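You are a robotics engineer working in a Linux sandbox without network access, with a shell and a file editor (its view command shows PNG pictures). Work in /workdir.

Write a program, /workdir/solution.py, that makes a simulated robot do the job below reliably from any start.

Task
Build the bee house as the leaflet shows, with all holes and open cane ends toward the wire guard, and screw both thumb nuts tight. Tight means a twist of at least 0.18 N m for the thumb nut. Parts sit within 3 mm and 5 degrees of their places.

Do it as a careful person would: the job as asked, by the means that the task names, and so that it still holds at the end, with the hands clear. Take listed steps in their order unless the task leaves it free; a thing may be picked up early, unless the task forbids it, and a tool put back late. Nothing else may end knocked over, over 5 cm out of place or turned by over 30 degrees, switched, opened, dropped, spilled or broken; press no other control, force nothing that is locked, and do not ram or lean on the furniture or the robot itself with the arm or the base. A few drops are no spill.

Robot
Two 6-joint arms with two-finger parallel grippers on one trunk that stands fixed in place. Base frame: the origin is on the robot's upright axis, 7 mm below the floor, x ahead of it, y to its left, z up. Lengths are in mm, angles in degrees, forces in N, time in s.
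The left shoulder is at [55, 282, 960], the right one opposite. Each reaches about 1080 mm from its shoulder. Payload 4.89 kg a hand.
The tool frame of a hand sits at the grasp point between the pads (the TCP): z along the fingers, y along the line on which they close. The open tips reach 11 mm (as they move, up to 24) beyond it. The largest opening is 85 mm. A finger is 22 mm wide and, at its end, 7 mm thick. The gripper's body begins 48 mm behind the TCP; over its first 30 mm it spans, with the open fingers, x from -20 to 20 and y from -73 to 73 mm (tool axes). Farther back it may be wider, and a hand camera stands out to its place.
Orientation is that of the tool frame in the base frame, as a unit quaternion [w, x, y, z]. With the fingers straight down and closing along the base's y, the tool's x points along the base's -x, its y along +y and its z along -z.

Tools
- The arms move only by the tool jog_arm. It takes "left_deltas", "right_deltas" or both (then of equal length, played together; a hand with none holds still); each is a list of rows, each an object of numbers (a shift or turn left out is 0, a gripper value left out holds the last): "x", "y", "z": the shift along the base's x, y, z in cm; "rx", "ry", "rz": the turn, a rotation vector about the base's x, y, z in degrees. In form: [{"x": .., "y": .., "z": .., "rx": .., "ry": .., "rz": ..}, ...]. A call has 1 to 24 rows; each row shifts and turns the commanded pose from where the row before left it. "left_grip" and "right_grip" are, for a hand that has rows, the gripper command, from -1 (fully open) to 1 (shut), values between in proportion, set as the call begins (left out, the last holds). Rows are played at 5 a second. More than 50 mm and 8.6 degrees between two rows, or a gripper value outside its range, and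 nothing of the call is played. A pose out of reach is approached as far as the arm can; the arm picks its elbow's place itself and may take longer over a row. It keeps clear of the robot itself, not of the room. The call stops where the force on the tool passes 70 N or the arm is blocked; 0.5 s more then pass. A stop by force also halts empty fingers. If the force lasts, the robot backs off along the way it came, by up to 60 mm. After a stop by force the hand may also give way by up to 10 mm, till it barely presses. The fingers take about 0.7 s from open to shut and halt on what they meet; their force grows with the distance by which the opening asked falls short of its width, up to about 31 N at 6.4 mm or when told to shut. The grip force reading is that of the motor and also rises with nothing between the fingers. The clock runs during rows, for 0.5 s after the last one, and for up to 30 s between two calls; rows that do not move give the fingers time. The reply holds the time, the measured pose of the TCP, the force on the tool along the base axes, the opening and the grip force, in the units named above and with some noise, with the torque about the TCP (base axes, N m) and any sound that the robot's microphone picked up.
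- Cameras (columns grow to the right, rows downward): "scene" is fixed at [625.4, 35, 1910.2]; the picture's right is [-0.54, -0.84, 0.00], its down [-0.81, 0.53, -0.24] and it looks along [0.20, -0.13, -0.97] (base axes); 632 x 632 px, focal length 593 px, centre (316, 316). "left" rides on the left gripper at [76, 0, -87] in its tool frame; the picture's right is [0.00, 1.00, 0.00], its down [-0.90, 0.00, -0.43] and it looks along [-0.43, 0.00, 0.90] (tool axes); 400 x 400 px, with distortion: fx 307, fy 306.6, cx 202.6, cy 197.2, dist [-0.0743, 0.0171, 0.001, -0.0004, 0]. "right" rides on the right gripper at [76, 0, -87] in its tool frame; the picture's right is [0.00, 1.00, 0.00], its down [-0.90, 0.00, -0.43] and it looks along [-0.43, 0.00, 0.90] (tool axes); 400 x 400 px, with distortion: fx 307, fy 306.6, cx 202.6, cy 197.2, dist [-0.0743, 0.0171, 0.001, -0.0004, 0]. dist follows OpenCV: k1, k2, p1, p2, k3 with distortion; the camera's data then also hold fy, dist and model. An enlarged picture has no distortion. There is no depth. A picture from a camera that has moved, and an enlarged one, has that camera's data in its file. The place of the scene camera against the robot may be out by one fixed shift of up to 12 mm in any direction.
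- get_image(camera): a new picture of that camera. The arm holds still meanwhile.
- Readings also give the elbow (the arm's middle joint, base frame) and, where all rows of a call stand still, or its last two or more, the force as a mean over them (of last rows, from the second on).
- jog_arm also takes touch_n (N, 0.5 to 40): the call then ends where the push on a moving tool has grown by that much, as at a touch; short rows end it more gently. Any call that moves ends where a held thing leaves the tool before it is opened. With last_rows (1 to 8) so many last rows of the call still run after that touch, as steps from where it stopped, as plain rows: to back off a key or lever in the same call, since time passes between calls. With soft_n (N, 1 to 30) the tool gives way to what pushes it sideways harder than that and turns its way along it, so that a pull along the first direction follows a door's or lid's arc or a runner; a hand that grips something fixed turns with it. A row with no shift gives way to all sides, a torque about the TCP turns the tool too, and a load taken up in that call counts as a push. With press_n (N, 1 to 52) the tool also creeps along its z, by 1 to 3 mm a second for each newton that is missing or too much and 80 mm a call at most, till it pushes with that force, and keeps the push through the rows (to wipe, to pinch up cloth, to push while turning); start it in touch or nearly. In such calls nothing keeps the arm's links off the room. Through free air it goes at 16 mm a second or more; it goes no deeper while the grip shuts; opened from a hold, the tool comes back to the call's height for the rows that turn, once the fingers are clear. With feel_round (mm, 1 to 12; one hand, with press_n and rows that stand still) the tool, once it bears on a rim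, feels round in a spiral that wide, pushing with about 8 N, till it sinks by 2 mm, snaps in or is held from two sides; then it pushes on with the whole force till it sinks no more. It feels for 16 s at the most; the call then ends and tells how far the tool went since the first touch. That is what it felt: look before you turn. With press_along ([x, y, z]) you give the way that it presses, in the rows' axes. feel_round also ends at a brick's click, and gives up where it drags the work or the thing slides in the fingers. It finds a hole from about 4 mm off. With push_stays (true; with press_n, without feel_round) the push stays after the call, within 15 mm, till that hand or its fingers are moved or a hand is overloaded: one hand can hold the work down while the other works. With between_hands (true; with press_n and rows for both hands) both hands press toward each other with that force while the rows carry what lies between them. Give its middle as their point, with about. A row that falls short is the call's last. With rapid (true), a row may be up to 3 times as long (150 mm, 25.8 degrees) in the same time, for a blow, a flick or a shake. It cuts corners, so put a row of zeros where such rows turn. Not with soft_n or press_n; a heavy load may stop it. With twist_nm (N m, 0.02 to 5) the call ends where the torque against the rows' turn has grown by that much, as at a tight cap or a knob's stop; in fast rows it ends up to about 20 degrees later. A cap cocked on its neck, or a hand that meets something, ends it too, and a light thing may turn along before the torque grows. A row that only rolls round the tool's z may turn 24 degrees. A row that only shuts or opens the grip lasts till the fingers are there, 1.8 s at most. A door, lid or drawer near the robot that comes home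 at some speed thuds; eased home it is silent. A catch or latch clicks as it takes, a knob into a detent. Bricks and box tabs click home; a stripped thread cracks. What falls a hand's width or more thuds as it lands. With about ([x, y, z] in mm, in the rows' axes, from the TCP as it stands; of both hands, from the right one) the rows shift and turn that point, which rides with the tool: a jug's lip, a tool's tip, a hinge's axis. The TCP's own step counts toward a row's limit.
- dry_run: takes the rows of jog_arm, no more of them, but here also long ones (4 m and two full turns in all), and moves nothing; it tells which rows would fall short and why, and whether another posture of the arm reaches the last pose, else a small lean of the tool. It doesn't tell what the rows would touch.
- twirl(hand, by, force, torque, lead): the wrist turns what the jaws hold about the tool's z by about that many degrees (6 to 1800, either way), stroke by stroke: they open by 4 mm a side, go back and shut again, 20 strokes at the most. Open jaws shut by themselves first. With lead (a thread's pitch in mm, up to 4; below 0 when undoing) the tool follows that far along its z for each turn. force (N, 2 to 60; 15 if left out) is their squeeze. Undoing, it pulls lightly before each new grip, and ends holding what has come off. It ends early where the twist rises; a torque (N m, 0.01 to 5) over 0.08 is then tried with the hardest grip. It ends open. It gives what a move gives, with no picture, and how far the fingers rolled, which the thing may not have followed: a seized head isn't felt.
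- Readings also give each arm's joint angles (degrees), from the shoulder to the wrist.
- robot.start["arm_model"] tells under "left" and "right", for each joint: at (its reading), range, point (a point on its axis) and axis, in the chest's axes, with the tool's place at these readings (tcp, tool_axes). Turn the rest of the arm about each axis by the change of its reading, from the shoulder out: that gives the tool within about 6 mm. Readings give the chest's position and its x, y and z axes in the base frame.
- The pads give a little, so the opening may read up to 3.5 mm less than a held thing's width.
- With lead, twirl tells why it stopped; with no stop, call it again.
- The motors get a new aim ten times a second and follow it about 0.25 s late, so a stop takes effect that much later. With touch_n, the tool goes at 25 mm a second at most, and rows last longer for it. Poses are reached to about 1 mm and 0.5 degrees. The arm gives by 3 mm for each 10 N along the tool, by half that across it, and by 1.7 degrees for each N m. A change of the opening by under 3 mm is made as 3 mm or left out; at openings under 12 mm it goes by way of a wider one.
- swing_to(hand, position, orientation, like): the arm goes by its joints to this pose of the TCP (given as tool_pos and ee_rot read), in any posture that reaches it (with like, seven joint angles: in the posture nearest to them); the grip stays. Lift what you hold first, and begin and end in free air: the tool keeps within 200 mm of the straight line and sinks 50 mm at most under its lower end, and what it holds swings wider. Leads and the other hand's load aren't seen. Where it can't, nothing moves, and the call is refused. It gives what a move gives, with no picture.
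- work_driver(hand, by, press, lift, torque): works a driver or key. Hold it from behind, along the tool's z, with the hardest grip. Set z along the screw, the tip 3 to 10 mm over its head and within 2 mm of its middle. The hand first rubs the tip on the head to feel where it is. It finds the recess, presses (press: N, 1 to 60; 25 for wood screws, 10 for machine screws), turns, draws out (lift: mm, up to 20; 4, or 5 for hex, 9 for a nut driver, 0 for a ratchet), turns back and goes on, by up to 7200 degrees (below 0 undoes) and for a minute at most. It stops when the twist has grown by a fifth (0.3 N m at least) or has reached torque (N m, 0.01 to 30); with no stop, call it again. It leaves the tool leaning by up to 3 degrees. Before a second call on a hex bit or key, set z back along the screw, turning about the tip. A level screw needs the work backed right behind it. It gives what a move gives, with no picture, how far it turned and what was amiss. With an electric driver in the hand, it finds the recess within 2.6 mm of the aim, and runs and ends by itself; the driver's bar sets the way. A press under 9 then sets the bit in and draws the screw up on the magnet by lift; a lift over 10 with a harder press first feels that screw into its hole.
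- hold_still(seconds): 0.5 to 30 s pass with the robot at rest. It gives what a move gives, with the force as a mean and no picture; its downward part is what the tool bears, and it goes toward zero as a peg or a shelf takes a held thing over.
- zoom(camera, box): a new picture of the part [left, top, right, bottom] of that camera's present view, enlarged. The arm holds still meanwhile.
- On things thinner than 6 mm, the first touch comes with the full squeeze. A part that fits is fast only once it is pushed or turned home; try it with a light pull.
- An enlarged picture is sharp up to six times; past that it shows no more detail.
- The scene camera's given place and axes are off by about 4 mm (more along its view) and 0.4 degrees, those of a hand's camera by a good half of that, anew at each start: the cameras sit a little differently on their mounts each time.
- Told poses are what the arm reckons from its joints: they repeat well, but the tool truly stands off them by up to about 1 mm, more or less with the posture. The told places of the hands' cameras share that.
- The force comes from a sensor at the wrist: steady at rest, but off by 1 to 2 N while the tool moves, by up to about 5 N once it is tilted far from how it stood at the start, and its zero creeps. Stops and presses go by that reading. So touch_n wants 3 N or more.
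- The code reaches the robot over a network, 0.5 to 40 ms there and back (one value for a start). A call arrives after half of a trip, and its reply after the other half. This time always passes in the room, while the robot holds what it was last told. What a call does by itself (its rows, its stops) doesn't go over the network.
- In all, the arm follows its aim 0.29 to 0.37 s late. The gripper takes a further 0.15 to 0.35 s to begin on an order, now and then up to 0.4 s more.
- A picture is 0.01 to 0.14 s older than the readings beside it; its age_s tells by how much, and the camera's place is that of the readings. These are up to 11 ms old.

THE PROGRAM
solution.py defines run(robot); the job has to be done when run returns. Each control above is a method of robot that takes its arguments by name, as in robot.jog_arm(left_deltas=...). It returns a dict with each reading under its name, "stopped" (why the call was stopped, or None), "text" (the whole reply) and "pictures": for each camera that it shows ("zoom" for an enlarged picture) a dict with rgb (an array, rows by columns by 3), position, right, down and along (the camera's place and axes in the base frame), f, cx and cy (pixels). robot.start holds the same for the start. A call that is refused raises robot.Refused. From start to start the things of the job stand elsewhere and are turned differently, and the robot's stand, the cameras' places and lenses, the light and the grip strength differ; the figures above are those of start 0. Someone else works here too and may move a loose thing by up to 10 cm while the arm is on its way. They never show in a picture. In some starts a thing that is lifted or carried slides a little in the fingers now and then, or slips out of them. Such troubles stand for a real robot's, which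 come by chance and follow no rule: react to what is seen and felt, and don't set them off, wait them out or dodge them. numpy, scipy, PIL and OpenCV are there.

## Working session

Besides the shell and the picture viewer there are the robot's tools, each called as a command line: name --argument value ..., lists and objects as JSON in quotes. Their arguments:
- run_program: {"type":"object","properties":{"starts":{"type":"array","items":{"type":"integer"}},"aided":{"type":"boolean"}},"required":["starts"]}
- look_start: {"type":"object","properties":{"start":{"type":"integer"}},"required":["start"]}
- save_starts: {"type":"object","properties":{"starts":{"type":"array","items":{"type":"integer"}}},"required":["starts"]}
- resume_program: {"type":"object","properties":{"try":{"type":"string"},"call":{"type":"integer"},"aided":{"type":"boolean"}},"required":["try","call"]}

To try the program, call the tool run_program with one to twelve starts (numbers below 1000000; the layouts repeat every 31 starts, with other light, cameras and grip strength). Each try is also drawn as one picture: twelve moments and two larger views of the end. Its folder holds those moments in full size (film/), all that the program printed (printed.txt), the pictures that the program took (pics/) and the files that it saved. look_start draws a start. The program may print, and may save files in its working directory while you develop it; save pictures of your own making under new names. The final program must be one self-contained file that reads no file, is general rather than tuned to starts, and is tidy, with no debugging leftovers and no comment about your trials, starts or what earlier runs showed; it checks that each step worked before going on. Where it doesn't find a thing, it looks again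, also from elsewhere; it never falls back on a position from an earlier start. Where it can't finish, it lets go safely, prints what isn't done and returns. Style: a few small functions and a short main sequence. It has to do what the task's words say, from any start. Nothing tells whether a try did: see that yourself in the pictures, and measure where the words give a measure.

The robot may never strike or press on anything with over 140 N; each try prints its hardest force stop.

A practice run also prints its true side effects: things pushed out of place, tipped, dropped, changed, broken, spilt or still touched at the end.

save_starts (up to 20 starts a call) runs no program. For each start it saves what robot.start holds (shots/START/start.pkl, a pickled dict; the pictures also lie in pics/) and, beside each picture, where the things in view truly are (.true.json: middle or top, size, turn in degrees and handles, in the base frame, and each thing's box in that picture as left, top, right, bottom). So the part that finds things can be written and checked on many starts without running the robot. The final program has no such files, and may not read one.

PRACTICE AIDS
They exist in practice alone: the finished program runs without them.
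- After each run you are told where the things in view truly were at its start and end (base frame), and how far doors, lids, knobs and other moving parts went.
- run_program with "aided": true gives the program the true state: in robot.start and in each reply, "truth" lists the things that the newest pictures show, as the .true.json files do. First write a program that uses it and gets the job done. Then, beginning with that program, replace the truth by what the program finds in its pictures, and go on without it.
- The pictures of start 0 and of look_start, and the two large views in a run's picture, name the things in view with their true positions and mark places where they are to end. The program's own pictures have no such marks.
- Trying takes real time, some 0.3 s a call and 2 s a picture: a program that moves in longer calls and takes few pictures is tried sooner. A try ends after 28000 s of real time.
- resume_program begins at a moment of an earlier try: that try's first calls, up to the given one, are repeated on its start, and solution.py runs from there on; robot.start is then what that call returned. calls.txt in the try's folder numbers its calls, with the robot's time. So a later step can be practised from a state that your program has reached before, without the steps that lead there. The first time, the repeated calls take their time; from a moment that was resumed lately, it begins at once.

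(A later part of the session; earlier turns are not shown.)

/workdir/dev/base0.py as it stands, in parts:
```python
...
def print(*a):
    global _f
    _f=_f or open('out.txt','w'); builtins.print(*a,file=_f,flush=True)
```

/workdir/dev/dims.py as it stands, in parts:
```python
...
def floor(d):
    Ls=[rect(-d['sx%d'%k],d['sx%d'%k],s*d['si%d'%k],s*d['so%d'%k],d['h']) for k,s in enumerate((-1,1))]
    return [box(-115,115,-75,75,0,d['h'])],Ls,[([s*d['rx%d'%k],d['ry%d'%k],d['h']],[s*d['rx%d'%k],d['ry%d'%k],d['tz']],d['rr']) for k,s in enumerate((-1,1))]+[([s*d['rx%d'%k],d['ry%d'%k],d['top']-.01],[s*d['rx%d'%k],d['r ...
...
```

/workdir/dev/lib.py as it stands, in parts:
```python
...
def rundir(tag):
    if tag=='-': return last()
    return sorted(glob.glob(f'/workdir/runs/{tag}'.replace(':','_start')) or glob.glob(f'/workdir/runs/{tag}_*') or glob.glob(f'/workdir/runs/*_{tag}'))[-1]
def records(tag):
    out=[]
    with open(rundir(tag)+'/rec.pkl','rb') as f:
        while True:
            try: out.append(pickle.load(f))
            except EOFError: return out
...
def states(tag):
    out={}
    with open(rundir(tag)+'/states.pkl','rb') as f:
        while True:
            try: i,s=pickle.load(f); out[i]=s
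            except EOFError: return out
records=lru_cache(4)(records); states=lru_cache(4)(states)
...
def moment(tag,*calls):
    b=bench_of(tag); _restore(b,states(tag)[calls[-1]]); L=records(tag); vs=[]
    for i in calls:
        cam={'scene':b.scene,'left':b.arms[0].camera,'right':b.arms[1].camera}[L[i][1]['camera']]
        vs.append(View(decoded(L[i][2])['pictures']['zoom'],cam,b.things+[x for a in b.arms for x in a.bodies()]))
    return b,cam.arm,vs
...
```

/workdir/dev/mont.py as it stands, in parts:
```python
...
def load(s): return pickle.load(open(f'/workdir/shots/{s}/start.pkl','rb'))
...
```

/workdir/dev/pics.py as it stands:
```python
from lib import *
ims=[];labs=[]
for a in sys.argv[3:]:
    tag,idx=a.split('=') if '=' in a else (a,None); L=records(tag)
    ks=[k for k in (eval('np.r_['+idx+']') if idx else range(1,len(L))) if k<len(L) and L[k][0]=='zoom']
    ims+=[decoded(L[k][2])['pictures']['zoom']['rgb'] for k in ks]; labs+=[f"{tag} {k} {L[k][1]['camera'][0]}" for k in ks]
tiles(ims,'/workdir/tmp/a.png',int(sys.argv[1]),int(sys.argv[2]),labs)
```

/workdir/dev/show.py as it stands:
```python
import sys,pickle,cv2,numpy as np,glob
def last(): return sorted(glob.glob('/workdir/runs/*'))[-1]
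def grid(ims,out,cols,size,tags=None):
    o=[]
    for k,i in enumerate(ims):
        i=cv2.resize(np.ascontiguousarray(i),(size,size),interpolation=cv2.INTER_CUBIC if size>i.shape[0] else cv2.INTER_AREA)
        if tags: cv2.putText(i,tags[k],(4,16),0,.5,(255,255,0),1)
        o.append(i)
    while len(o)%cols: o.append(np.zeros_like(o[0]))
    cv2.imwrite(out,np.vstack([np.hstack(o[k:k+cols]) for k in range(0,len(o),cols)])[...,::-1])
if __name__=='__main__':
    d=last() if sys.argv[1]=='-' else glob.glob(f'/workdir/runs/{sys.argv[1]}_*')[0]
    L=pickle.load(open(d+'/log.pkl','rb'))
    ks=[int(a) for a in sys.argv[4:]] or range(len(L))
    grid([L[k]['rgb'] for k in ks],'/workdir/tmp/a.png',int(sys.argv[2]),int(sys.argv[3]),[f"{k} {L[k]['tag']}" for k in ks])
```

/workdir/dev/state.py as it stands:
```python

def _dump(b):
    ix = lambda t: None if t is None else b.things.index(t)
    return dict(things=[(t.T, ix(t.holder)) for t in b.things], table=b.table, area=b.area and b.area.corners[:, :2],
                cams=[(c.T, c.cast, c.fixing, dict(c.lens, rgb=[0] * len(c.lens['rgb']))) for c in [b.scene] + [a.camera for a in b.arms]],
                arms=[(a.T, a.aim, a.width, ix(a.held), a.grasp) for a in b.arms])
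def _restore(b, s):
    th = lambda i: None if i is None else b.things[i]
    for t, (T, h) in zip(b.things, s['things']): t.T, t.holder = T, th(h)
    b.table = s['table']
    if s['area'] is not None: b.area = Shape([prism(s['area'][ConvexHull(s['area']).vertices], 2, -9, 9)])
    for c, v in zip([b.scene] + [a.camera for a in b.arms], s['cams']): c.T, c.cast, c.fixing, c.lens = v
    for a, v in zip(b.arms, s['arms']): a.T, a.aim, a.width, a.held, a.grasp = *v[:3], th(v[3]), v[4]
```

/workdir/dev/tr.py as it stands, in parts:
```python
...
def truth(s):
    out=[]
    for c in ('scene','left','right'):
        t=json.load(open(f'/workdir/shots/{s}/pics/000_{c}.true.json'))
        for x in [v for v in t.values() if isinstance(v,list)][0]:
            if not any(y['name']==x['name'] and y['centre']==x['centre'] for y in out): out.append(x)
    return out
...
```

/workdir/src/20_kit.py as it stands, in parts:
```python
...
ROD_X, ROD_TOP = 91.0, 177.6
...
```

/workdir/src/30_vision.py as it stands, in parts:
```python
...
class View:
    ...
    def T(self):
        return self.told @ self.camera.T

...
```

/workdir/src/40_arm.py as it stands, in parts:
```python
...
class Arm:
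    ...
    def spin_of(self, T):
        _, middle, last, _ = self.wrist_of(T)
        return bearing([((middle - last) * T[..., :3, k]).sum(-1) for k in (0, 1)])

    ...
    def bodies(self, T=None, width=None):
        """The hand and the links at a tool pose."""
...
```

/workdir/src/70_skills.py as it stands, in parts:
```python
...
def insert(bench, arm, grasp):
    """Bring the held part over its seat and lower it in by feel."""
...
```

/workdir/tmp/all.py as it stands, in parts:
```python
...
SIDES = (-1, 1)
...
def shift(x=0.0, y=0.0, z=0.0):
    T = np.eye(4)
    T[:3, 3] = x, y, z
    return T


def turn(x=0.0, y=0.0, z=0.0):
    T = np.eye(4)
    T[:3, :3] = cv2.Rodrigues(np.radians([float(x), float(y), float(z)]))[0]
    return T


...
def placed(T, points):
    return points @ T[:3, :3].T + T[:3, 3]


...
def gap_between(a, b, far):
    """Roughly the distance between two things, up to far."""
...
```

```bash
cd /workdir && export OMP_NUM_THREADS=1 OPENBLAS_NUM_THREADS=1 && ls runs/015_start63/film; for s in 63 67 68 76; do grep -A4 "yellow tray" runs/015_start$s/out.txt | tail -7 | grep -E "direct|relay|lowered"; done; cat > tmp/c.py <<'E'
import sys; sys.path.insert(0,'dev')
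from lib import *
ims=[]
for s in (63,67,68,76):
    tag=f'015:{s}'; c=max(states(tag)); b,_,vs=moment(tag,c)
    arm=max(b.arms,key=lambda a:a.T[0,3])
    print(s,arm.name,[round(float(gap_between(b.floor,x,60)),1) for x in arm.bodies()],arm.force,arm.torque, [placed(inv(arm.T)@b.floor.T,np.array([k*ROD_X,0,ROD_TOP])) for k in SIDES], arm.spin_of(arm.T))
    for f in sorted(glob.glob(rundir(tag)+'/film/*'))[-2:]: ims.append(cv2.imread(f)[:,:,::-1])
tiles(ims,'tmp/a.png',4,480)
E
python tmp/c.py
```

```text
00_0s.png
01_42s.png
02_55s.png
03_74s.png
04_95s.png
05_119s.png
06_138s.png
07_173s.png
08_211s.png
09_255s.png
10_284s.png
11_323s.png
[129 310s] direct yellow tray right 4.6 [ 91.    -9.86  36.62  18.82 -18.82  88.56]
[135 323s] lowered 24 left 16.799999999999955 [ 0.2 -1.   0.9] [0.12 0.11 0.03]
[128 307s] direct yellow tray right 1.9 [ 91.   -21.86  36.62  18.82 -18.82  88.56]
[133 319s] lowered 24 left 10.0 [-0.3  0.6 -0.1] [-0.05 -0.07  0.  ]
[114 282s] direct yellow tray right 2.3 [ 91.   -14.25  36.08  28.19 -28.19  86.76]
[120 281s] direct yellow tray right 3.7 [ 91.    -9.86  36.62  18.82 -18.82  88.56]
[125 293s] lowered 24 left 15.699999999999932 [-0.3  0.5  0.9] [-0.04  0.03 -0.01]
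63 right [53.6, 60.0, 12.0, 15.1, 60.0, 60.0] [0. 0. 0.] [0. 0. 0.] [array([  85.32, -151.8 , -177.21]), array([ -75.79, -192.43, -102.95])] -21.61920780373283
67 right [32.3, 60.0, 7.3, 16.7, 60.0, 60.0] [0. 0. 0.] [0. 0. 0.] [array([  26.66, -126.72, -156.15]), array([ -59.39, -282.38, -117.58])] -28.478330191998236
68 right [60.0, 60.0, 24.2, 17.1, 60.0, 60.0] [0. 0. 0.] [0. 0. 0.] [array([  49.18, -134.07, -158.93]), array([  51.19, -316.04, -161.76])] -12.399664355348236
76 right [43.9, 60.0, 13.8, 14.2, 60.0, 60.0] [0. 0. 0.] [0. 0. 0.] [array([  77.87, -128.2 , -174.93]), array([ -78.29, -188.19, -103.22])] -21.45543542487812
```

View /workdir/tmp/a.png

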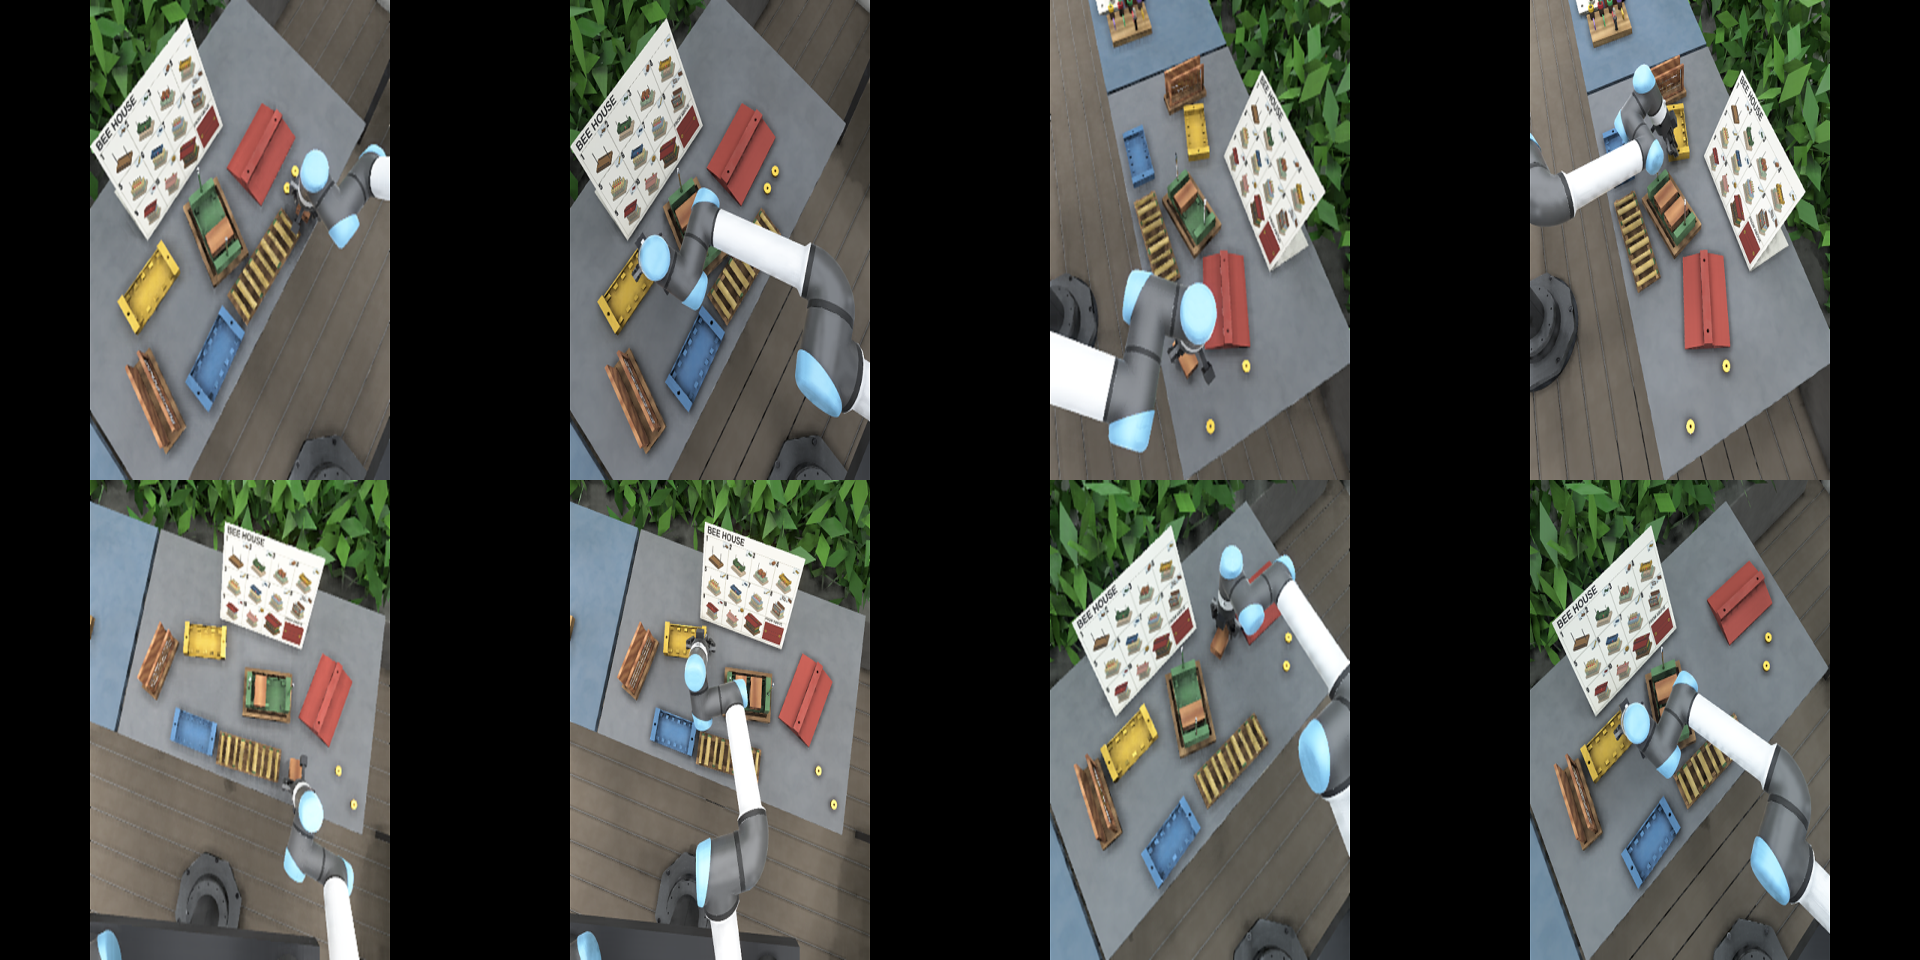

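```bash
cd /workdir && export OMP_NUM_THREADS=1 && f(){ sed -n "/$2/,\$p" runs/015_start$1/out.txt | grep -v -E "settled|lifted|pregrasp|lowered 24 " | head -$3 | sed 's/  */ /g; s/ house.*//'; echo; }; f 65 "direct wire" 7; f 73 "direct wire" 32; f 62 "direct back" 8; python dev/pics.py 4 400 015:65=345:360 015:62=562,568,569
```

```text
[341 740s] direct wire guard left 0.8 [ 0. -0. 126.88 0. 0. 180. ]
[347 754s] gripped 9.4 [-0.5 -0.2 0. ] [ 0.04 -0.08 0.02]
[352 763s] in hand wire guard 1 0.75 0.9 [ 0.06 0.1 2.15 0.11 -0.06 -0.08]
[356 774s] lowered 111.0 left 0.0 [0.5 0.1 0.1] [-0.02 0.1 -0.01]
[356 774s] inserted wire guard [ 0.09 -0.02 4.88 -0.1 0.16 0.22]
[360 779s] seated? wire guard 0.83 0.86 [ 0.17 0.41 -0.07 -0.13 0.08 -0.11]
[360 779s] direct back panel left 1.1 [ 5.09 -0. 128.63 18.82 -0. 179.01]

[372 784s] direct wire guard left 2.0 [ -9.96 0. 129.24 0. -24. 0. ]
[379 802s] gripped 9.4 [-0.3 0.5 0. ] [-0.11 -0.01 -0.02]
[384 813s] in hand wire guard 1 0.83 0.96 [-0.18 -0.06 -0.19 -0.06 0.21 -0.25]
[389 824s] lowered 111.0 left 1.1000000000000227 [-0.1 1. 2.6] [-0.12 -0.01 0. ]
[389 824s] inserted wire guard [ 0.24 -0.39 6.24 -0.46 0.07 -0.25]
[393 829s] seated? wire guard 0.91 0.97 [ 1.79 0.07 10.65 0.01 -0.61 -0.21]
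[393 829s] direct wire guard right 1.3 [ 0. -0. 126.88 0. 0. 180. ]
[400 848s] gripped 9.4 [0.4 1.1 1.1] [-0.16 0.1 0.01]
[404 855s] in hand wire guard 1 0.69 0.81 [ 0.13 -0.06 -7.27 -0.04 -0.15 -0.09]
[411 868s] lowered 111.0 left 0.10000000000002274 [1. 0.9 0.5] [-0.13 0.22 0.05]
[411 868s] inserted wire guard [ 0.77 0.24 4.73 0.03 -0.32 -0.15]
[415 874s] seated? wire guard 0.9 0.94 [ 0.25 0.31 1.26 -0.1 -0.36 0.01]
[415 874s] direct back panel left 7.5 [-68.19 0. 126.95 0. -48. 0. ]
[422 892s] gripped 9.0 [-0.5 -1. -0.6] [-0.01 -0.13 0.14]
[427 902s] in hand back panel 1 0.74 0.97 [ 0.16 0.34 -0.83 0.35 -0.03 -0.17]
[436 918s] lowered 111.0 left 2.199999999999932 [-1.2 4.3 2.6] [-0.16 -0.03 0. ]
[436 918s] inserted back panel [ 0.35 0.66 7.77 -0.45 0.16 -0.1 ]
[439 922s] in hand back panel 1 0.88 0.96 [ 0.08 -0.62 0.96 -0.64 -0.15 -0.04]
[443 932s] lowered 111.0 left 0.6000000000000227 [-0.7 -1.2 -1.7] [ 0.04 -0.1 0.09]
[443 932s] inserted back panel [-0.07 0.61 5.35 -0.07 -0.11 -0.13]
[447 937s] seated? back panel 0.89 0.96 [-1.13 -0.2 0.35 -0.07 0.13 -0.1 ]
[447 937s] direct roof right 1.3 [ 4.93 -0. 55. 18.82 -0. 179.01]
[455 958s] gripped 30.0 [0.2 1.1 0.3] [-0.05 0.09 0. ]
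[460 970s] in hand roof 1 0.91 0.95 [-0.02 -0.07 -0.05 -0.1 -0.26 -0.35]
[467 982s] lowered 60.599999999999994 left 9.5 [ 2.5 3. -1.5] [-0.16 0.14 -0.11]
[467 982s] inserted roof [-0.22 0.99 7.03 -0.08 -0.1 0.02]
[470 985s] in hand roof 21 0.89 0.95 [ 0.2 -5.04 0.22 -5.19 -0.24 0.3 ]
[474 991s] lowered 60.599999999999994 left 57.299999999999955 [ 0.8 0.5 -2.6] [0. 0.15 0.04]
[474 991s] inserted roof [-0.01 -0.07 55.35 -0.13 -0.13 0.12]
[477 993s] in hand roof 1 0.92 0.96 [ 0.15 0.05 -0.35 0.04 -0.08 -0. ]
[479 996s] lowered 60.599999999999994 left 56.200000000000045 [ 1.3 -0.1 -3.4] [-0.14 0.13 0.02]
[479 996s] inserted roof [-0.01 -1.18 53.82 0.06 0.21 0.6 ]

[554 1164s] direct back panel left 7.2 [-68.19 0. 126.95 0. -48. 0. ]
[564 1186s] gripped 8.8 [-4.3 1.6 3.5] [-0.41 -0.12 -0.38]
[569 1197s] in hand back panel 1 0.87 0.95 [ 0.19 0.22 0.54 0.15 -0.04 -0.01]
[576 1211s] lowered 111.0 left 3.7999999999999545 [-4.9 9.3 7.4] [-0.13 -0.21 0.07]
[576 1211s] inserted back panel [ 0.53 1.13 8.88 -0.54 -0.1 -0.04]
[579 1215s] in hand back panel 1 0.86 0.95 [ 0.59 -0.57 1.1 -0.62 -0.54 -0.13]
[586 1230s] lowered 111.0 left 3.7999999999999545 [-4.8 8.3 6.3] [-0.19 -0.18 0.03]
[586 1230s] inserted back panel [ 0.98 1.62 9.46 -0.36 -0.42 -0.25]
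```

View /workdir/tmp/a.png

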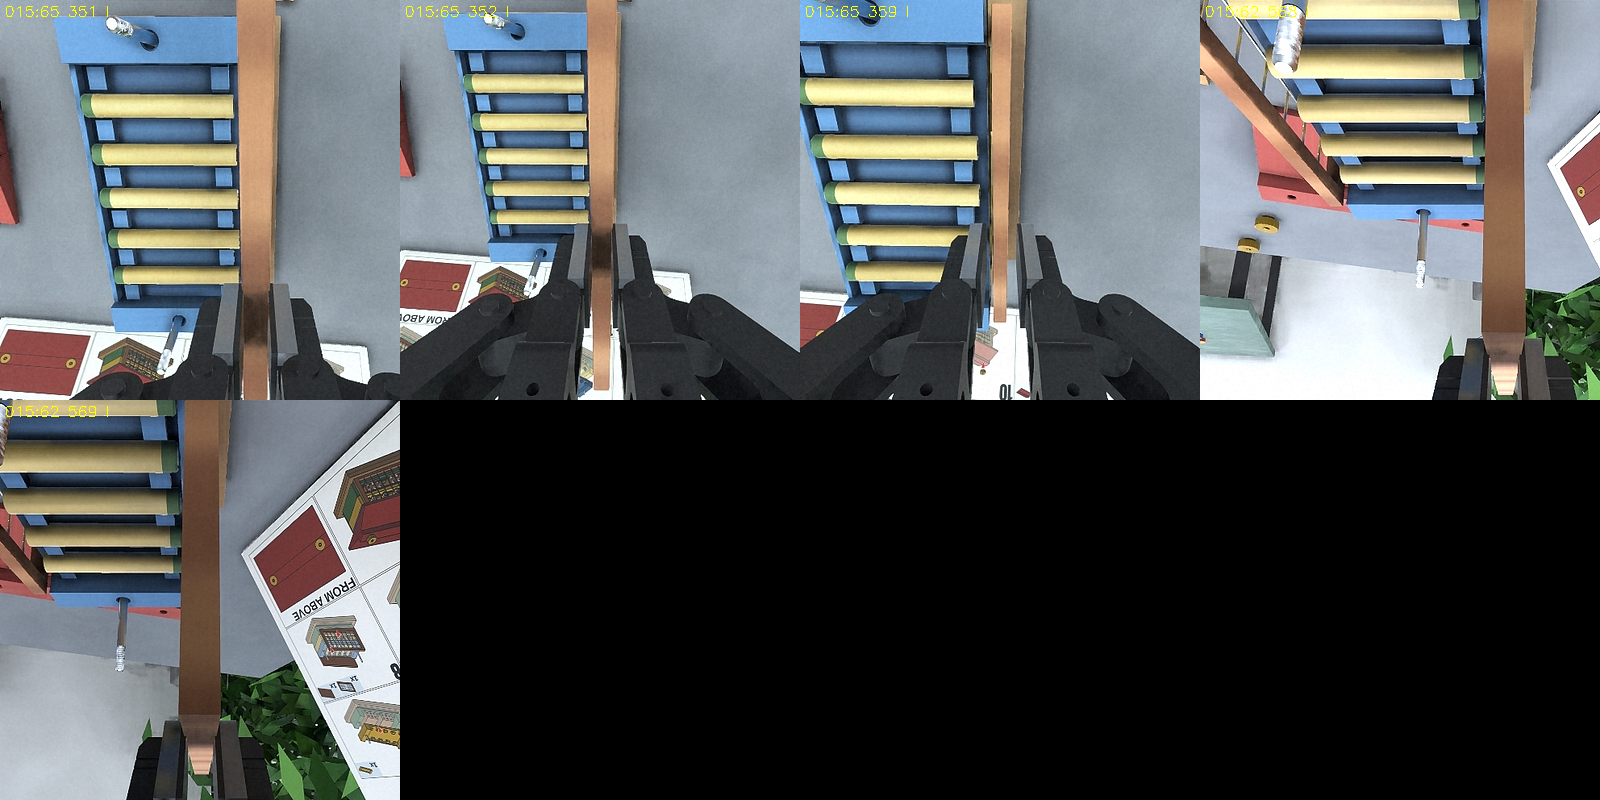

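```bash
cd /workdir && export OMP_NUM_THREADS=1 && for s in 62 69 74; do echo $s; sed -n '/direct wire/,$p' runs/015_start$s/out.txt | sed 's/  */ /g; s/\[ /[/g' | awk '/direct/{printf "\n%s %s %s:",$4,$5,$8} /lowered 1[01]|lowered 60/{printf " %.1f(%s %s %s)",$6,$7,$8,$9} /seated/{printf " => z %s",$10}' | tr -d '[]'; echo; done; cat > tmp/c.py <<'E'
import sys; sys.path.insert(0,'dev')
from lib import *
for s in (62,69,73,74):
    tag=f'015:{s}'; last={}
    for i,(n,k,r) in enumerate(records(tag)):
        tr={x['name']:x for x in r.get('truth') or []}
        if 'bee house floor' in tr: F=tr['bee house floor']
        for nm in ('wire guard','back panel'):
            if nm in tr and i>300:
                x=tr[nm]; p=placed(inv(shift(*F['centre'][:2],F['foot_top_z'][0])@turn(z=F['yaw'])),np.array(x['centre'])).round()
                v=(*p,x['tilt'])
                if abs(p[0])<20 and p[2]<90 and last.get(nm)!=v: print(s,i,nm,p-[0,0,67],x['tilt']); last[nm]=v
E
python tmp/c.py; python dev/pics.py 4 400 015:73=392,393,414,415,446,459,460,507
```

```text
62

wire guard -14.39: 7.6(-2.1 4. 1.8) 0.4(-2. 3.5 3.3) => z 3.93
wire guard -5.09: 10.7(0.1 -1.5 0.6) 10.8(0.1 -2.5 2.) 11.5(-0.5 -0.7 -0.3) 7.2(-0.6 -0.3 0.1) 4.8(-0.5 -0.8 8.4) 0.5(0.1 -1.4 3.5) => z -0.7
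wire guard 40.04: 0.2(-0.3 0.5 0.5) => z 0.26
back panel -68.19: 3.8(-4.9 9.3 7.4) 3.8(-4.8 8.3 6.3) 6.1(-1.5 3.4 2.2) 4.4(-3. 6.7 7.9) 3.2(-4.1 9.2 7.4) 3.0(-4.1 8.2 6.9)
69

wire guard -5.09: 14.8(0. 0.7 1.6) 8.6(0.2 1. 1.1) -0.6(-1.1 -0.6 -0.4) => z 7.91
wire guard -0.: -0.7(0.3 -0.1 0.8) => z 5.1
wire guard 5.09: 2.6(-0.1 -0.1 7.5) -0.1(0. -0.2 0.8) => z 7.45
wire guard -0.: -0.2(0.2 -0.6 0.8) => z 1.1
back panel -14.39: 0.0(-0.2 0.5 0.1) => z 0.53
roof right 0.: 7.7(1.9 -1.9 -2.1) 52.8(-0.7 2.2 -1.9) 52.7(-1.1 2.2 -2.) 8.3(-0.7 1.1 -1.5) 7.5(0.6 1.4 -0.6) 2.8(0.4 0.4 0.3) => z -2.37
roof left 0.: 7.6(-0.3 0.4 -2.6) 8.1(-1.2 0.8 -2.2) 49.9(-2.2 2.5 -4.3) 9.2(1.9 -2.7 -3.4) 7.7(2.6 -3.2 -3.9) 53.7(-2.2 1.1 -2.2)
74

wire guard 0.: 0.0(0.2 0.2 0.1) => z 6.36
wire guard 5.09:
back panel 5.09: 0.4(-0.9 0.3 -0.6) => z 11.1
back panel 5.09:
roof right -0.: 5.2(0.1 0.1 -2.4) 5.2(0.3 -0.1 -2.5) 29.3(-0.3 -0.9 -5.5) 4.5(0.7 -0.3 -2.8) 4.9(1.7 0.2 -2.6) 5.0(0.6 -0.1 -3.3)
62 575 back panel [ -2. -57.  10.] 1
62 576 back panel [ -1. -57.   9.] 1
62 585 back panel [ -1. -57.  10.] 1
62 586 back panel [ -1. -58.  10.] 1
62 595 back panel [ -2. -58.  11.] 0
62 602 back panel [ -1. -56.  11.] 1
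62 603 back panel [ -1. -57.  10.] 1
62 611 back panel [ -2. -56.  11.] 1
62 612 back panel [ -1. -56.  10.] 1
62 619 back panel [ -2. -58.  11.] 1
62 620 back panel [ -2. -58.  10.] 1
69 476 back panel [ -0. -58.   7.] 0
69 477 back panel [ -0. -58.   4.] 0
69 478 back panel [  0. -59.   0.] 1
69 479 back panel [  0. -59.   0.] 0
69 524 back panel [  1. -58.   0.] 0
69 536 back panel [  2. -58.   0.] 0
69 558 back panel [  0. -59.   0.] 0
69 567 back panel [  2. -58.   0.] 0
69 572 back panel [  0. -59.   0.] 0
69 577 back panel [  1. -58.   0.] 0
69 589 back panel [ -0. -58.   0.] 0
69 596 back panel [  1. -58.   0.] 0
73 435 back panel [ 1. 58.  9.] 1
73 436 back panel [ 0. 58.  8.] 1
73 442 back panel [ 1. 58.  6.] 0
73 443 back panel [ 1. 58.  5.] 0
73 444 back panel [ 1. 58.  0.] 0
74 428 back panel [-1. 58.  6.] 1
74 429 back panel [-1. 58.  4.] 1
74 430 back panel [-2. 59.  1.] 0
74 472 back panel [ 0. 58.  1.] 0
74 479 back panel [-2. 58.  1.] 0
74 485 back panel [-2. 59.  1.] 0
74 486 back panel [-1. 59.  1.] 0
74 492 back panel [-1. 58.  1.] 0
```

View /workdir/tmp/a.png

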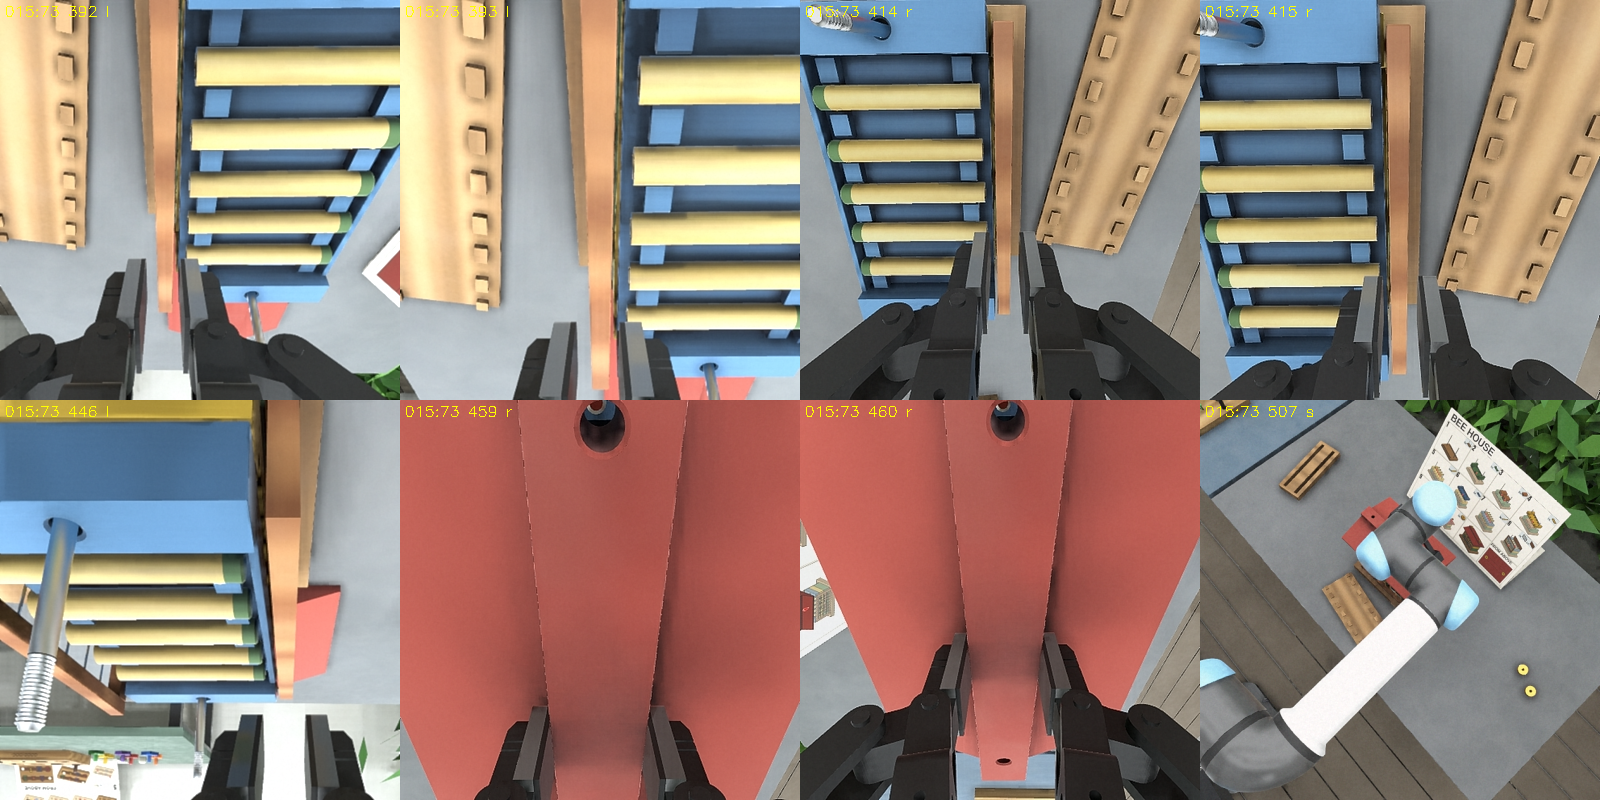

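```bash
cd /workdir && export OMP_NUM_THREADS=1 && for s in 62 63 64 65 67 68 69 73 74 76; do cat runs/015_start$s/out.txt | sed 's/  */ /g; s/\[ /[/g' | awk -v s=$s 'BEGIN{printf "%s",s} /direct/{on=($5=="tray"||$4=="roof"); if(on) printf " | %s:",$4} on&&/lowered (159|115|85|60)/{printf " %.0f",$6}' ; echo; done; sed -n '/\[156 /,/\[168 /p' runs/015_start74/out.txt | cut -c1-150; sed -n '/direct roof/,$p' runs/015_start65/out.txt | cut -c1-130 | head -12; python dev/pics.py 4 400 015:64=142,147 015:74=156 015:75=3 015:78=3 015:65=372 015:62=418 015:74=413
```

```text
62 | green: | green: 2 | yellow: 2 | blue: 1
63 | green: 2 | yellow:
64 | green: 2 | yellow: 110 111 111 111 2 | yellow:
65 | green: 3 | yellow: 2 | blue: | blue: | blue: 2 | roof: 54 54 52 53 53 51
67 | green: 2 | yellow:
68 | green: 2 | yellow:
69 | green: 2 | yellow: 3 | blue: 1 | roof: 8 53 53 8 8 3 | roof: 8 8 50 9 8 54
73 | green: 3 | yellow: 2 | blue: 1 | roof: 10 57 56 57 57 58
74 | green: 2 | yellow: | yellow: 1 | blue: 1 | roof: 5 5 29 4 5 5
76 | green: 3 | yellow:
[156 367s] in hand yellow tray 21 0.3 0.29 [ -2.95  21.06 -28.95  29.89   4.39   0.02] house 0.92 [-0.42  0.85 -0.18  0.01  0.01  0.16]
[157 369s] settled 0 [ 0.18  0.49 -0.16 -0.08 -0.21 -0.03]
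[159 376s] lowered 115.6 left 1.3999999999999773 [0.  0.7 2.1] [-0.16 -0.09 -0.03]
[159 376s] inserted yellow tray [-0.05  0.19 -0.33  0.02 -0.07 -0.08]
[163 381s] seated? yellow tray 0.79 0.81 [-0.2   0.28 -0.13 -0.13  0.06 -0.1 ] house 0.77 [ 0.09 -0.2  -0.4  -0.02 -0.05 -0.01]
[163 381s] direct thick cane left 1.8 [ -0.   -18.92  20.01  18.82 -18.82  88.56]
[166 389s] pregrasp thick cane 0.98 157 0.95 [ 0.23 -0.16 -0.14 -0.    0.05  0.06]
[167 391s] settled 0 [ 0.19 -0.32 -0.1   0.13 -0.02 -0.09]
[168 394s] lowered 24 left 0.20000000000004547 [-0.4 -0.2 -0.5] [ 0.01 -0.07 -0.01]
[377 808s] direct roof right 2.2 [  9.65  -0.    55.66  37.42  -0.   176.07]
[381 821s] pregrasp roof 0.99 318 1.0 [ 0.52 -0.25  0.22  0.02  0.01  0.04]
[382 824s] settled 0 [-0.47  0.08 -0.29  0.16 -0.23  0.05]
[383 826s] lowered 24 left 0.0 [-0.8  0.4  2.3] [-0.18 -0.11 -0.05]
[384 828s] gripped 30.0 [-1.5 -0.3  2.4] [-0.18 -0.25 -0.05]
[385 830s] lifted 30.0 [-0.4  0.  -1.3] [-0.14 -0.06 -0.05]
[389 838s] in hand roof 1 0.91 0.96 [ 0.1  -0.09  0.05 -0.16 -0.25  0.05] house 0.0 [-0. -0. -0.  0. -0.  0.]
[391 842s] settled 1 [ 0.26 -0.26  0.07 -0.01  0.08  0.14]
[392 843s] lowered 60.599999999999994 left 54.0 [-1.2  0.6 -1.7] [-0.22  0.01 -0.17]
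[392 843s] inserted roof [-0.06 -0.66 51.94 -0.08 -0.09 -0.28]
[395 845s] in hand roof 1 0.9 0.93 [ 0.11 -0.23 -0.07 -0.29 -0.2  -0.12] house 0.0 [ 0.  0. -0.  0. -0.  0.]
[400 853s] settled 4 [ 0.16  0.27  0.17 -0.2   0.14 -0.2 ]
```

View /workdir/tmp/a.png

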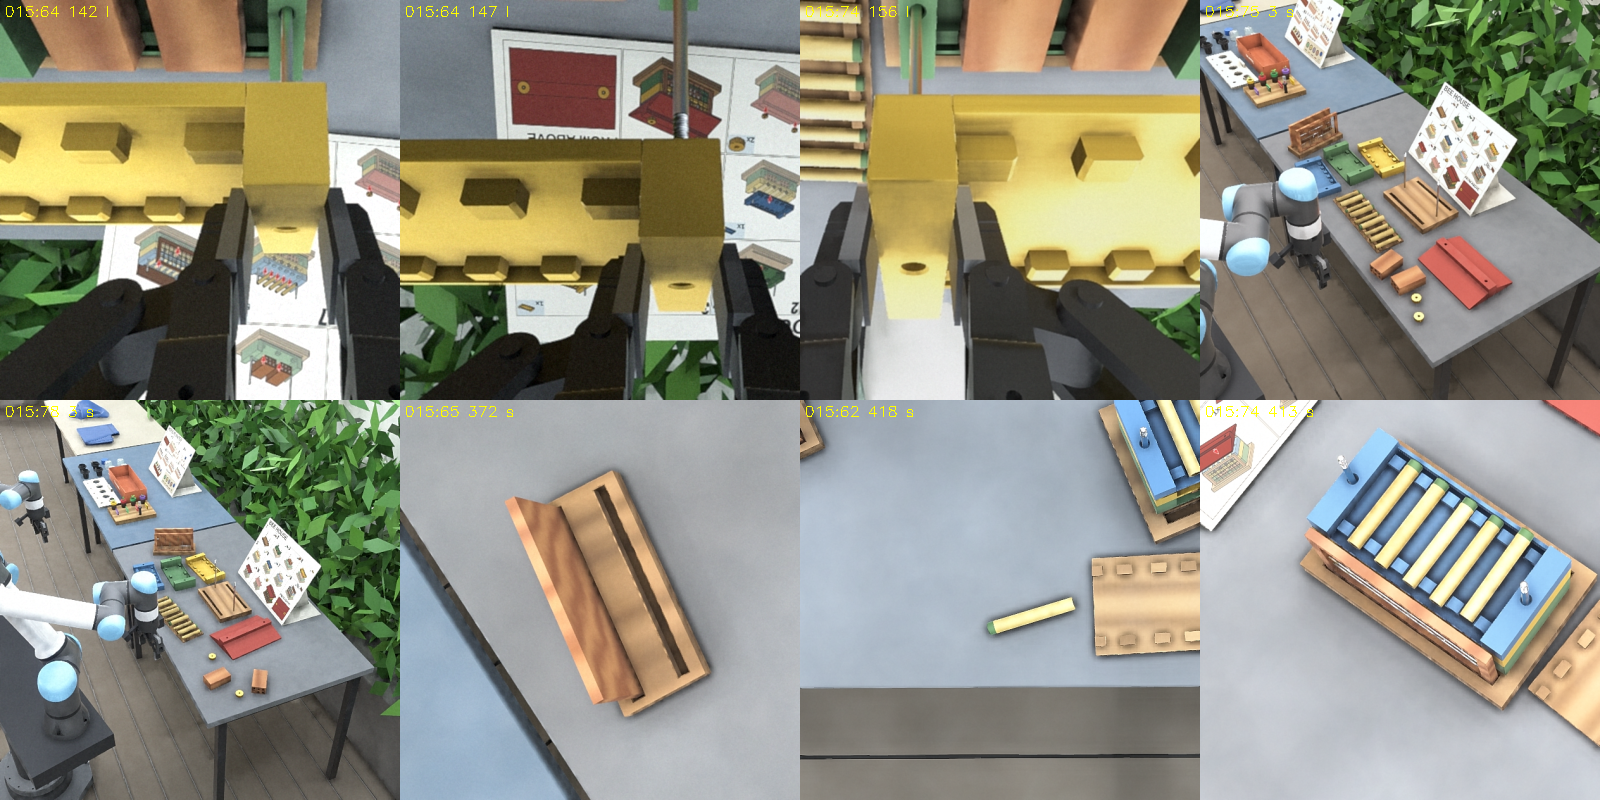

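save_starts --starts '[100,101,102,103,104,105,106,107,108,109,110,111,112,113,114,115,116,117,118,119]'

```text
shots/100: start.pkl, pics/000_scene.true.json, pics/000_right.true.json, pics/000_left.true.json
shots/101: start.pkl, pics/000_scene.true.json, pics/000_right.true.json, pics/000_left.true.json
shots/102: start.pkl, pics/000_scene.true.json, pics/000_right.true.json, pics/000_left.true.json
shots/103: start.pkl, pics/000_scene.true.json, pics/000_right.true.json, pics/000_left.true.json
shots/104: start.pkl, pics/000_scene.true.json, pics/000_right.true.json, pics/000_left.true.json
shots/105: start.pkl, pics/000_scene.true.json, pics/000_right.true.json, pics/000_left.true.json
shots/106: start.pkl, pics/000_scene.true.json, pics/000_right.true.json, pics/000_left.true.json
shots/107: start.pkl, pics/000_scene.true.json, pics/000_right.true.json, pics/000_left.true.json
shots/108: start.pkl, pics/000_scene.true.json, pics/000_right.true.json, pics/000_left.true.json
shots/109: start.pkl, pics/000_scene.true.json, pics/000_right.true.json, pics/000_left.true.json
shots/110: start.pkl, pics/000_scene.true.json, pics/000_right.true.json, pics/000_left.true.json
shots/111: start.pkl, pics/000_scene.true.json, pics/000_right.true.json, pics/000_left.true.json
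shots/112: start.pkl, pics/000_scene.true.json, pics/000_right.true.json, pics/000_left.true.json
shots/113: start.pkl, pics/000_scene.true.json, pics/000_right.true.json, pics/000_left.true.json
shots/114: start.pkl, pics/000_scene.true.json, pics/000_right.true.json, pics/000_left.true.json
shots/115: start.pkl, pics/000_scene.true.json, pics/000_right.true.json, pics/000_left.true.json
shots/116: start.pkl, pics/000_scene.true.json, pics/000_right.true.json, pics/000_left.true.json
shots/117: start.pkl, pics/000_scene.true.json, pics/000_right.true.json, pics/000_left.true.json
shots/118: start.pkl, pics/000_scene.true.json, pics/000_right.true.json, pics/000_left.true.json
shots/119: start.pkl, pics/000_scene.true.json, pics/000_right.true.json, pics/000_left.true.json
```

save_starts --starts '[120,121,122,123,124,125,126,127,128,129,130,131,132,133,134,135,136,137,138,139]'

```text
shots/120: start.pkl, pics/000_scene.true.json, pics/000_right.true.json, pics/000_left.true.json
shots/121: start.pkl, pics/000_scene.true.json, pics/000_right.true.json, pics/000_left.true.json
shots/122: start.pkl, pics/000_scene.true.json, pics/000_right.true.json, pics/000_left.true.json
shots/123: start.pkl, pics/000_scene.true.json, pics/000_right.true.json, pics/000_left.true.json
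shots/124: start.pkl, pics/000_scene.true.json, pics/000_right.true.json, pics/000_left.true.json
shots/125: start.pkl, pics/000_scene.true.json, pics/000_right.true.json, pics/000_left.true.json
shots/126: start.pkl, pics/000_scene.true.json, pics/000_right.true.json, pics/000_left.true.json
shots/127: start.pkl, pics/000_scene.true.json, pics/000_right.true.json, pics/000_left.true.json
shots/128: start.pkl, pics/000_scene.true.json, pics/000_right.true.json, pics/000_left.true.json
shots/129: start.pkl, pics/000_scene.true.json, pics/000_right.true.json, pics/000_left.true.json
shots/130: start.pkl, pics/000_scene.true.json, pics/000_right.true.json, pics/000_left.true.json
shots/131: start.pkl, pics/000_scene.true.json, pics/000_right.true.json, pics/000_left.true.json
shots/132: start.pkl, pics/000_scene.true.json, pics/000_right.true.json, pics/000_left.true.json
shots/133: start.pkl, pics/000_scene.true.json, pics/000_right.true.json, pics/000_left.true.json
shots/134: start.pkl, pics/000_scene.true.json, pics/000_right.true.json, pics/000_left.true.json
shots/135: start.pkl, pics/000_scene.true.json, pics/000_right.true.json, pics/000_left.true.json
shots/136: start.pkl, pics/000_scene.true.json, pics/000_right.true.json, pics/000_left.true.json
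shots/137: start.pkl, pics/000_scene.true.json, pics/000_right.true.json, pics/000_left.true.json
shots/138: start.pkl, pics/000_scene.true.json, pics/000_right.true.json, pics/000_left.true.json
shots/139: start.pkl, pics/000_scene.true.json, pics/000_right.true.json, pics/000_left.true.json
```

save_starts --starts '[500000,500001,500002,500003,500004,500005,500006,500007,500008,500009,500010,500011,500012,500013,500014,500015,500016,500017,75,78]'

```text
shots/500000: start.pkl, pics/000_scene.true.json, pics/000_right.true.json, pics/000_left.true.json
shots/500001: start.pkl, pics/000_scene.true.json, pics/000_right.true.json, pics/000_left.true.json
shots/500002: start.pkl, pics/000_scene.true.json, pics/000_right.true.json, pics/000_left.true.json
shots/500003: start.pkl, pics/000_scene.true.json, pics/000_right.true.json, pics/000_left.true.json
shots/500004: start.pkl, pics/000_scene.true.json, pics/000_right.true.json, pics/000_left.true.json
shots/500005: start.pkl, pics/000_scene.true.json, pics/000_right.true.json, pics/000_left.true.json
shots/500006: start.pkl, pics/000_scene.true.json, pics/000_right.true.json, pics/000_left.true.json
shots/500007: start.pkl, pics/000_scene.true.json, pics/000_right.true.json, pics/000_left.true.json
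shots/500008: start.pkl, pics/000_scene.true.json, pics/000_right.true.json, pics/000_left.true.json
shots/500009: start.pkl, pics/000_scene.true.json, pics/000_right.true.json, pics/000_left.true.json
shots/500010: start.pkl, pics/000_scene.true.json, pics/000_right.true.json, pics/000_left.true.json
shots/500011: start.pkl, pics/000_scene.true.json, pics/000_right.true.json, pics/000_left.true.json
shots/500012: start.pkl, pics/000_scene.true.json, pics/000_right.true.json, pics/000_left.true.json
shots/500013: start.pkl, pics/000_scene.true.json, pics/000_right.true.json, pics/000_left.true.json
shots/500014: start.pkl, pics/000_scene.true.json, pics/000_right.true.json, pics/000_left.true.json
shots/500015: start.pkl, pics/000_scene.true.json, pics/000_right.true.json, pics/000_left.true.json
shots/500016: start.pkl, pics/000_scene.true.json, pics/000_right.true.json, pics/000_left.true.json
shots/500017: start.pkl, pics/000_scene.true.json, pics/000_right.true.json, pics/000_left.true.json
shots/75: start.pkl, pics/000_scene.true.json, pics/000_right.true.json, pics/000_left.true.json
shots/78: start.pkl, pics/000_scene.true.json, pics/000_right.true.json, pics/000_left.true.json
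```

```bash
cd /workdir && export OMP_NUM_THREADS=1 && cat > tmp/c.py <<'E'
import sys,os; sys.path.insert(0,'dev')
from lib import *
S=sorted(map(int,os.listdir('shots'))); ims=[];labs=[]; top=[]; tabs=[]
for s in S:
    d=load(s); p=d['pictures']['scene']; tabs.append([x for x in truth(s) if 'floor' in x['name']][0]['foot_top_z'][0])
    if p['along'][2]>-.9: print(s,s%31,np.round(p['position']),np.round(p['along'],2),round(p['f']),p['rgb'].shape); ims.append(p['rgb']); labs.append(str(s))
    else: top.append(np.r_[p['position'],p['along'],p['f']])
print(len(S),np.min(top,0),np.max(top,0),min(tabs),max(tabs))
tiles(ims[:12],'tmp/a.png',4,420,labs[:12])
E
python tmp/c.py
```

```text
2 2 [ 628.  719. 1531.] [ 0.21 -0.68 -0.71] 711 (632, 632, 3)
12 12 [ 701. -610. 1692.] [ 0.14  0.49 -0.86] 552 (632, 632, 3)
13 13 [ 726.  706. 1451.] [ 0.06 -0.75 -0.66] 678 (632, 632, 3)
31 0 [ 502.  660. 1449.] [ 0.41 -0.67 -0.62] 745 (632, 632, 3)
75 13 [  -13. -1275.  1986.] [ 0.47  0.59 -0.66] 868 (632, 632, 3)
78 16 [ -289. -1642.  2256.] [ 0.46  0.63 -0.62] 868 (632, 632, 3)
106 13 [ 380. -919. 1400.] [ 0.43  0.67 -0.61] 639 (632, 632, 3)
500000 1 [ 439. -905. 1548.] [ 0.35  0.64 -0.68] 648 (632, 632, 3)
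500017 18 [ 588.  358. 1710.] [ 0.16 -0.48 -0.86] 569 (632, 632, 3)
100 [ 341.5  -599.9  1822.8     0.08   -0.32   -0.99  533.9 ] [ 700.6   293.8  2294.3     0.36    0.31   -0.91  868.2 ] 730.0 750.0
```

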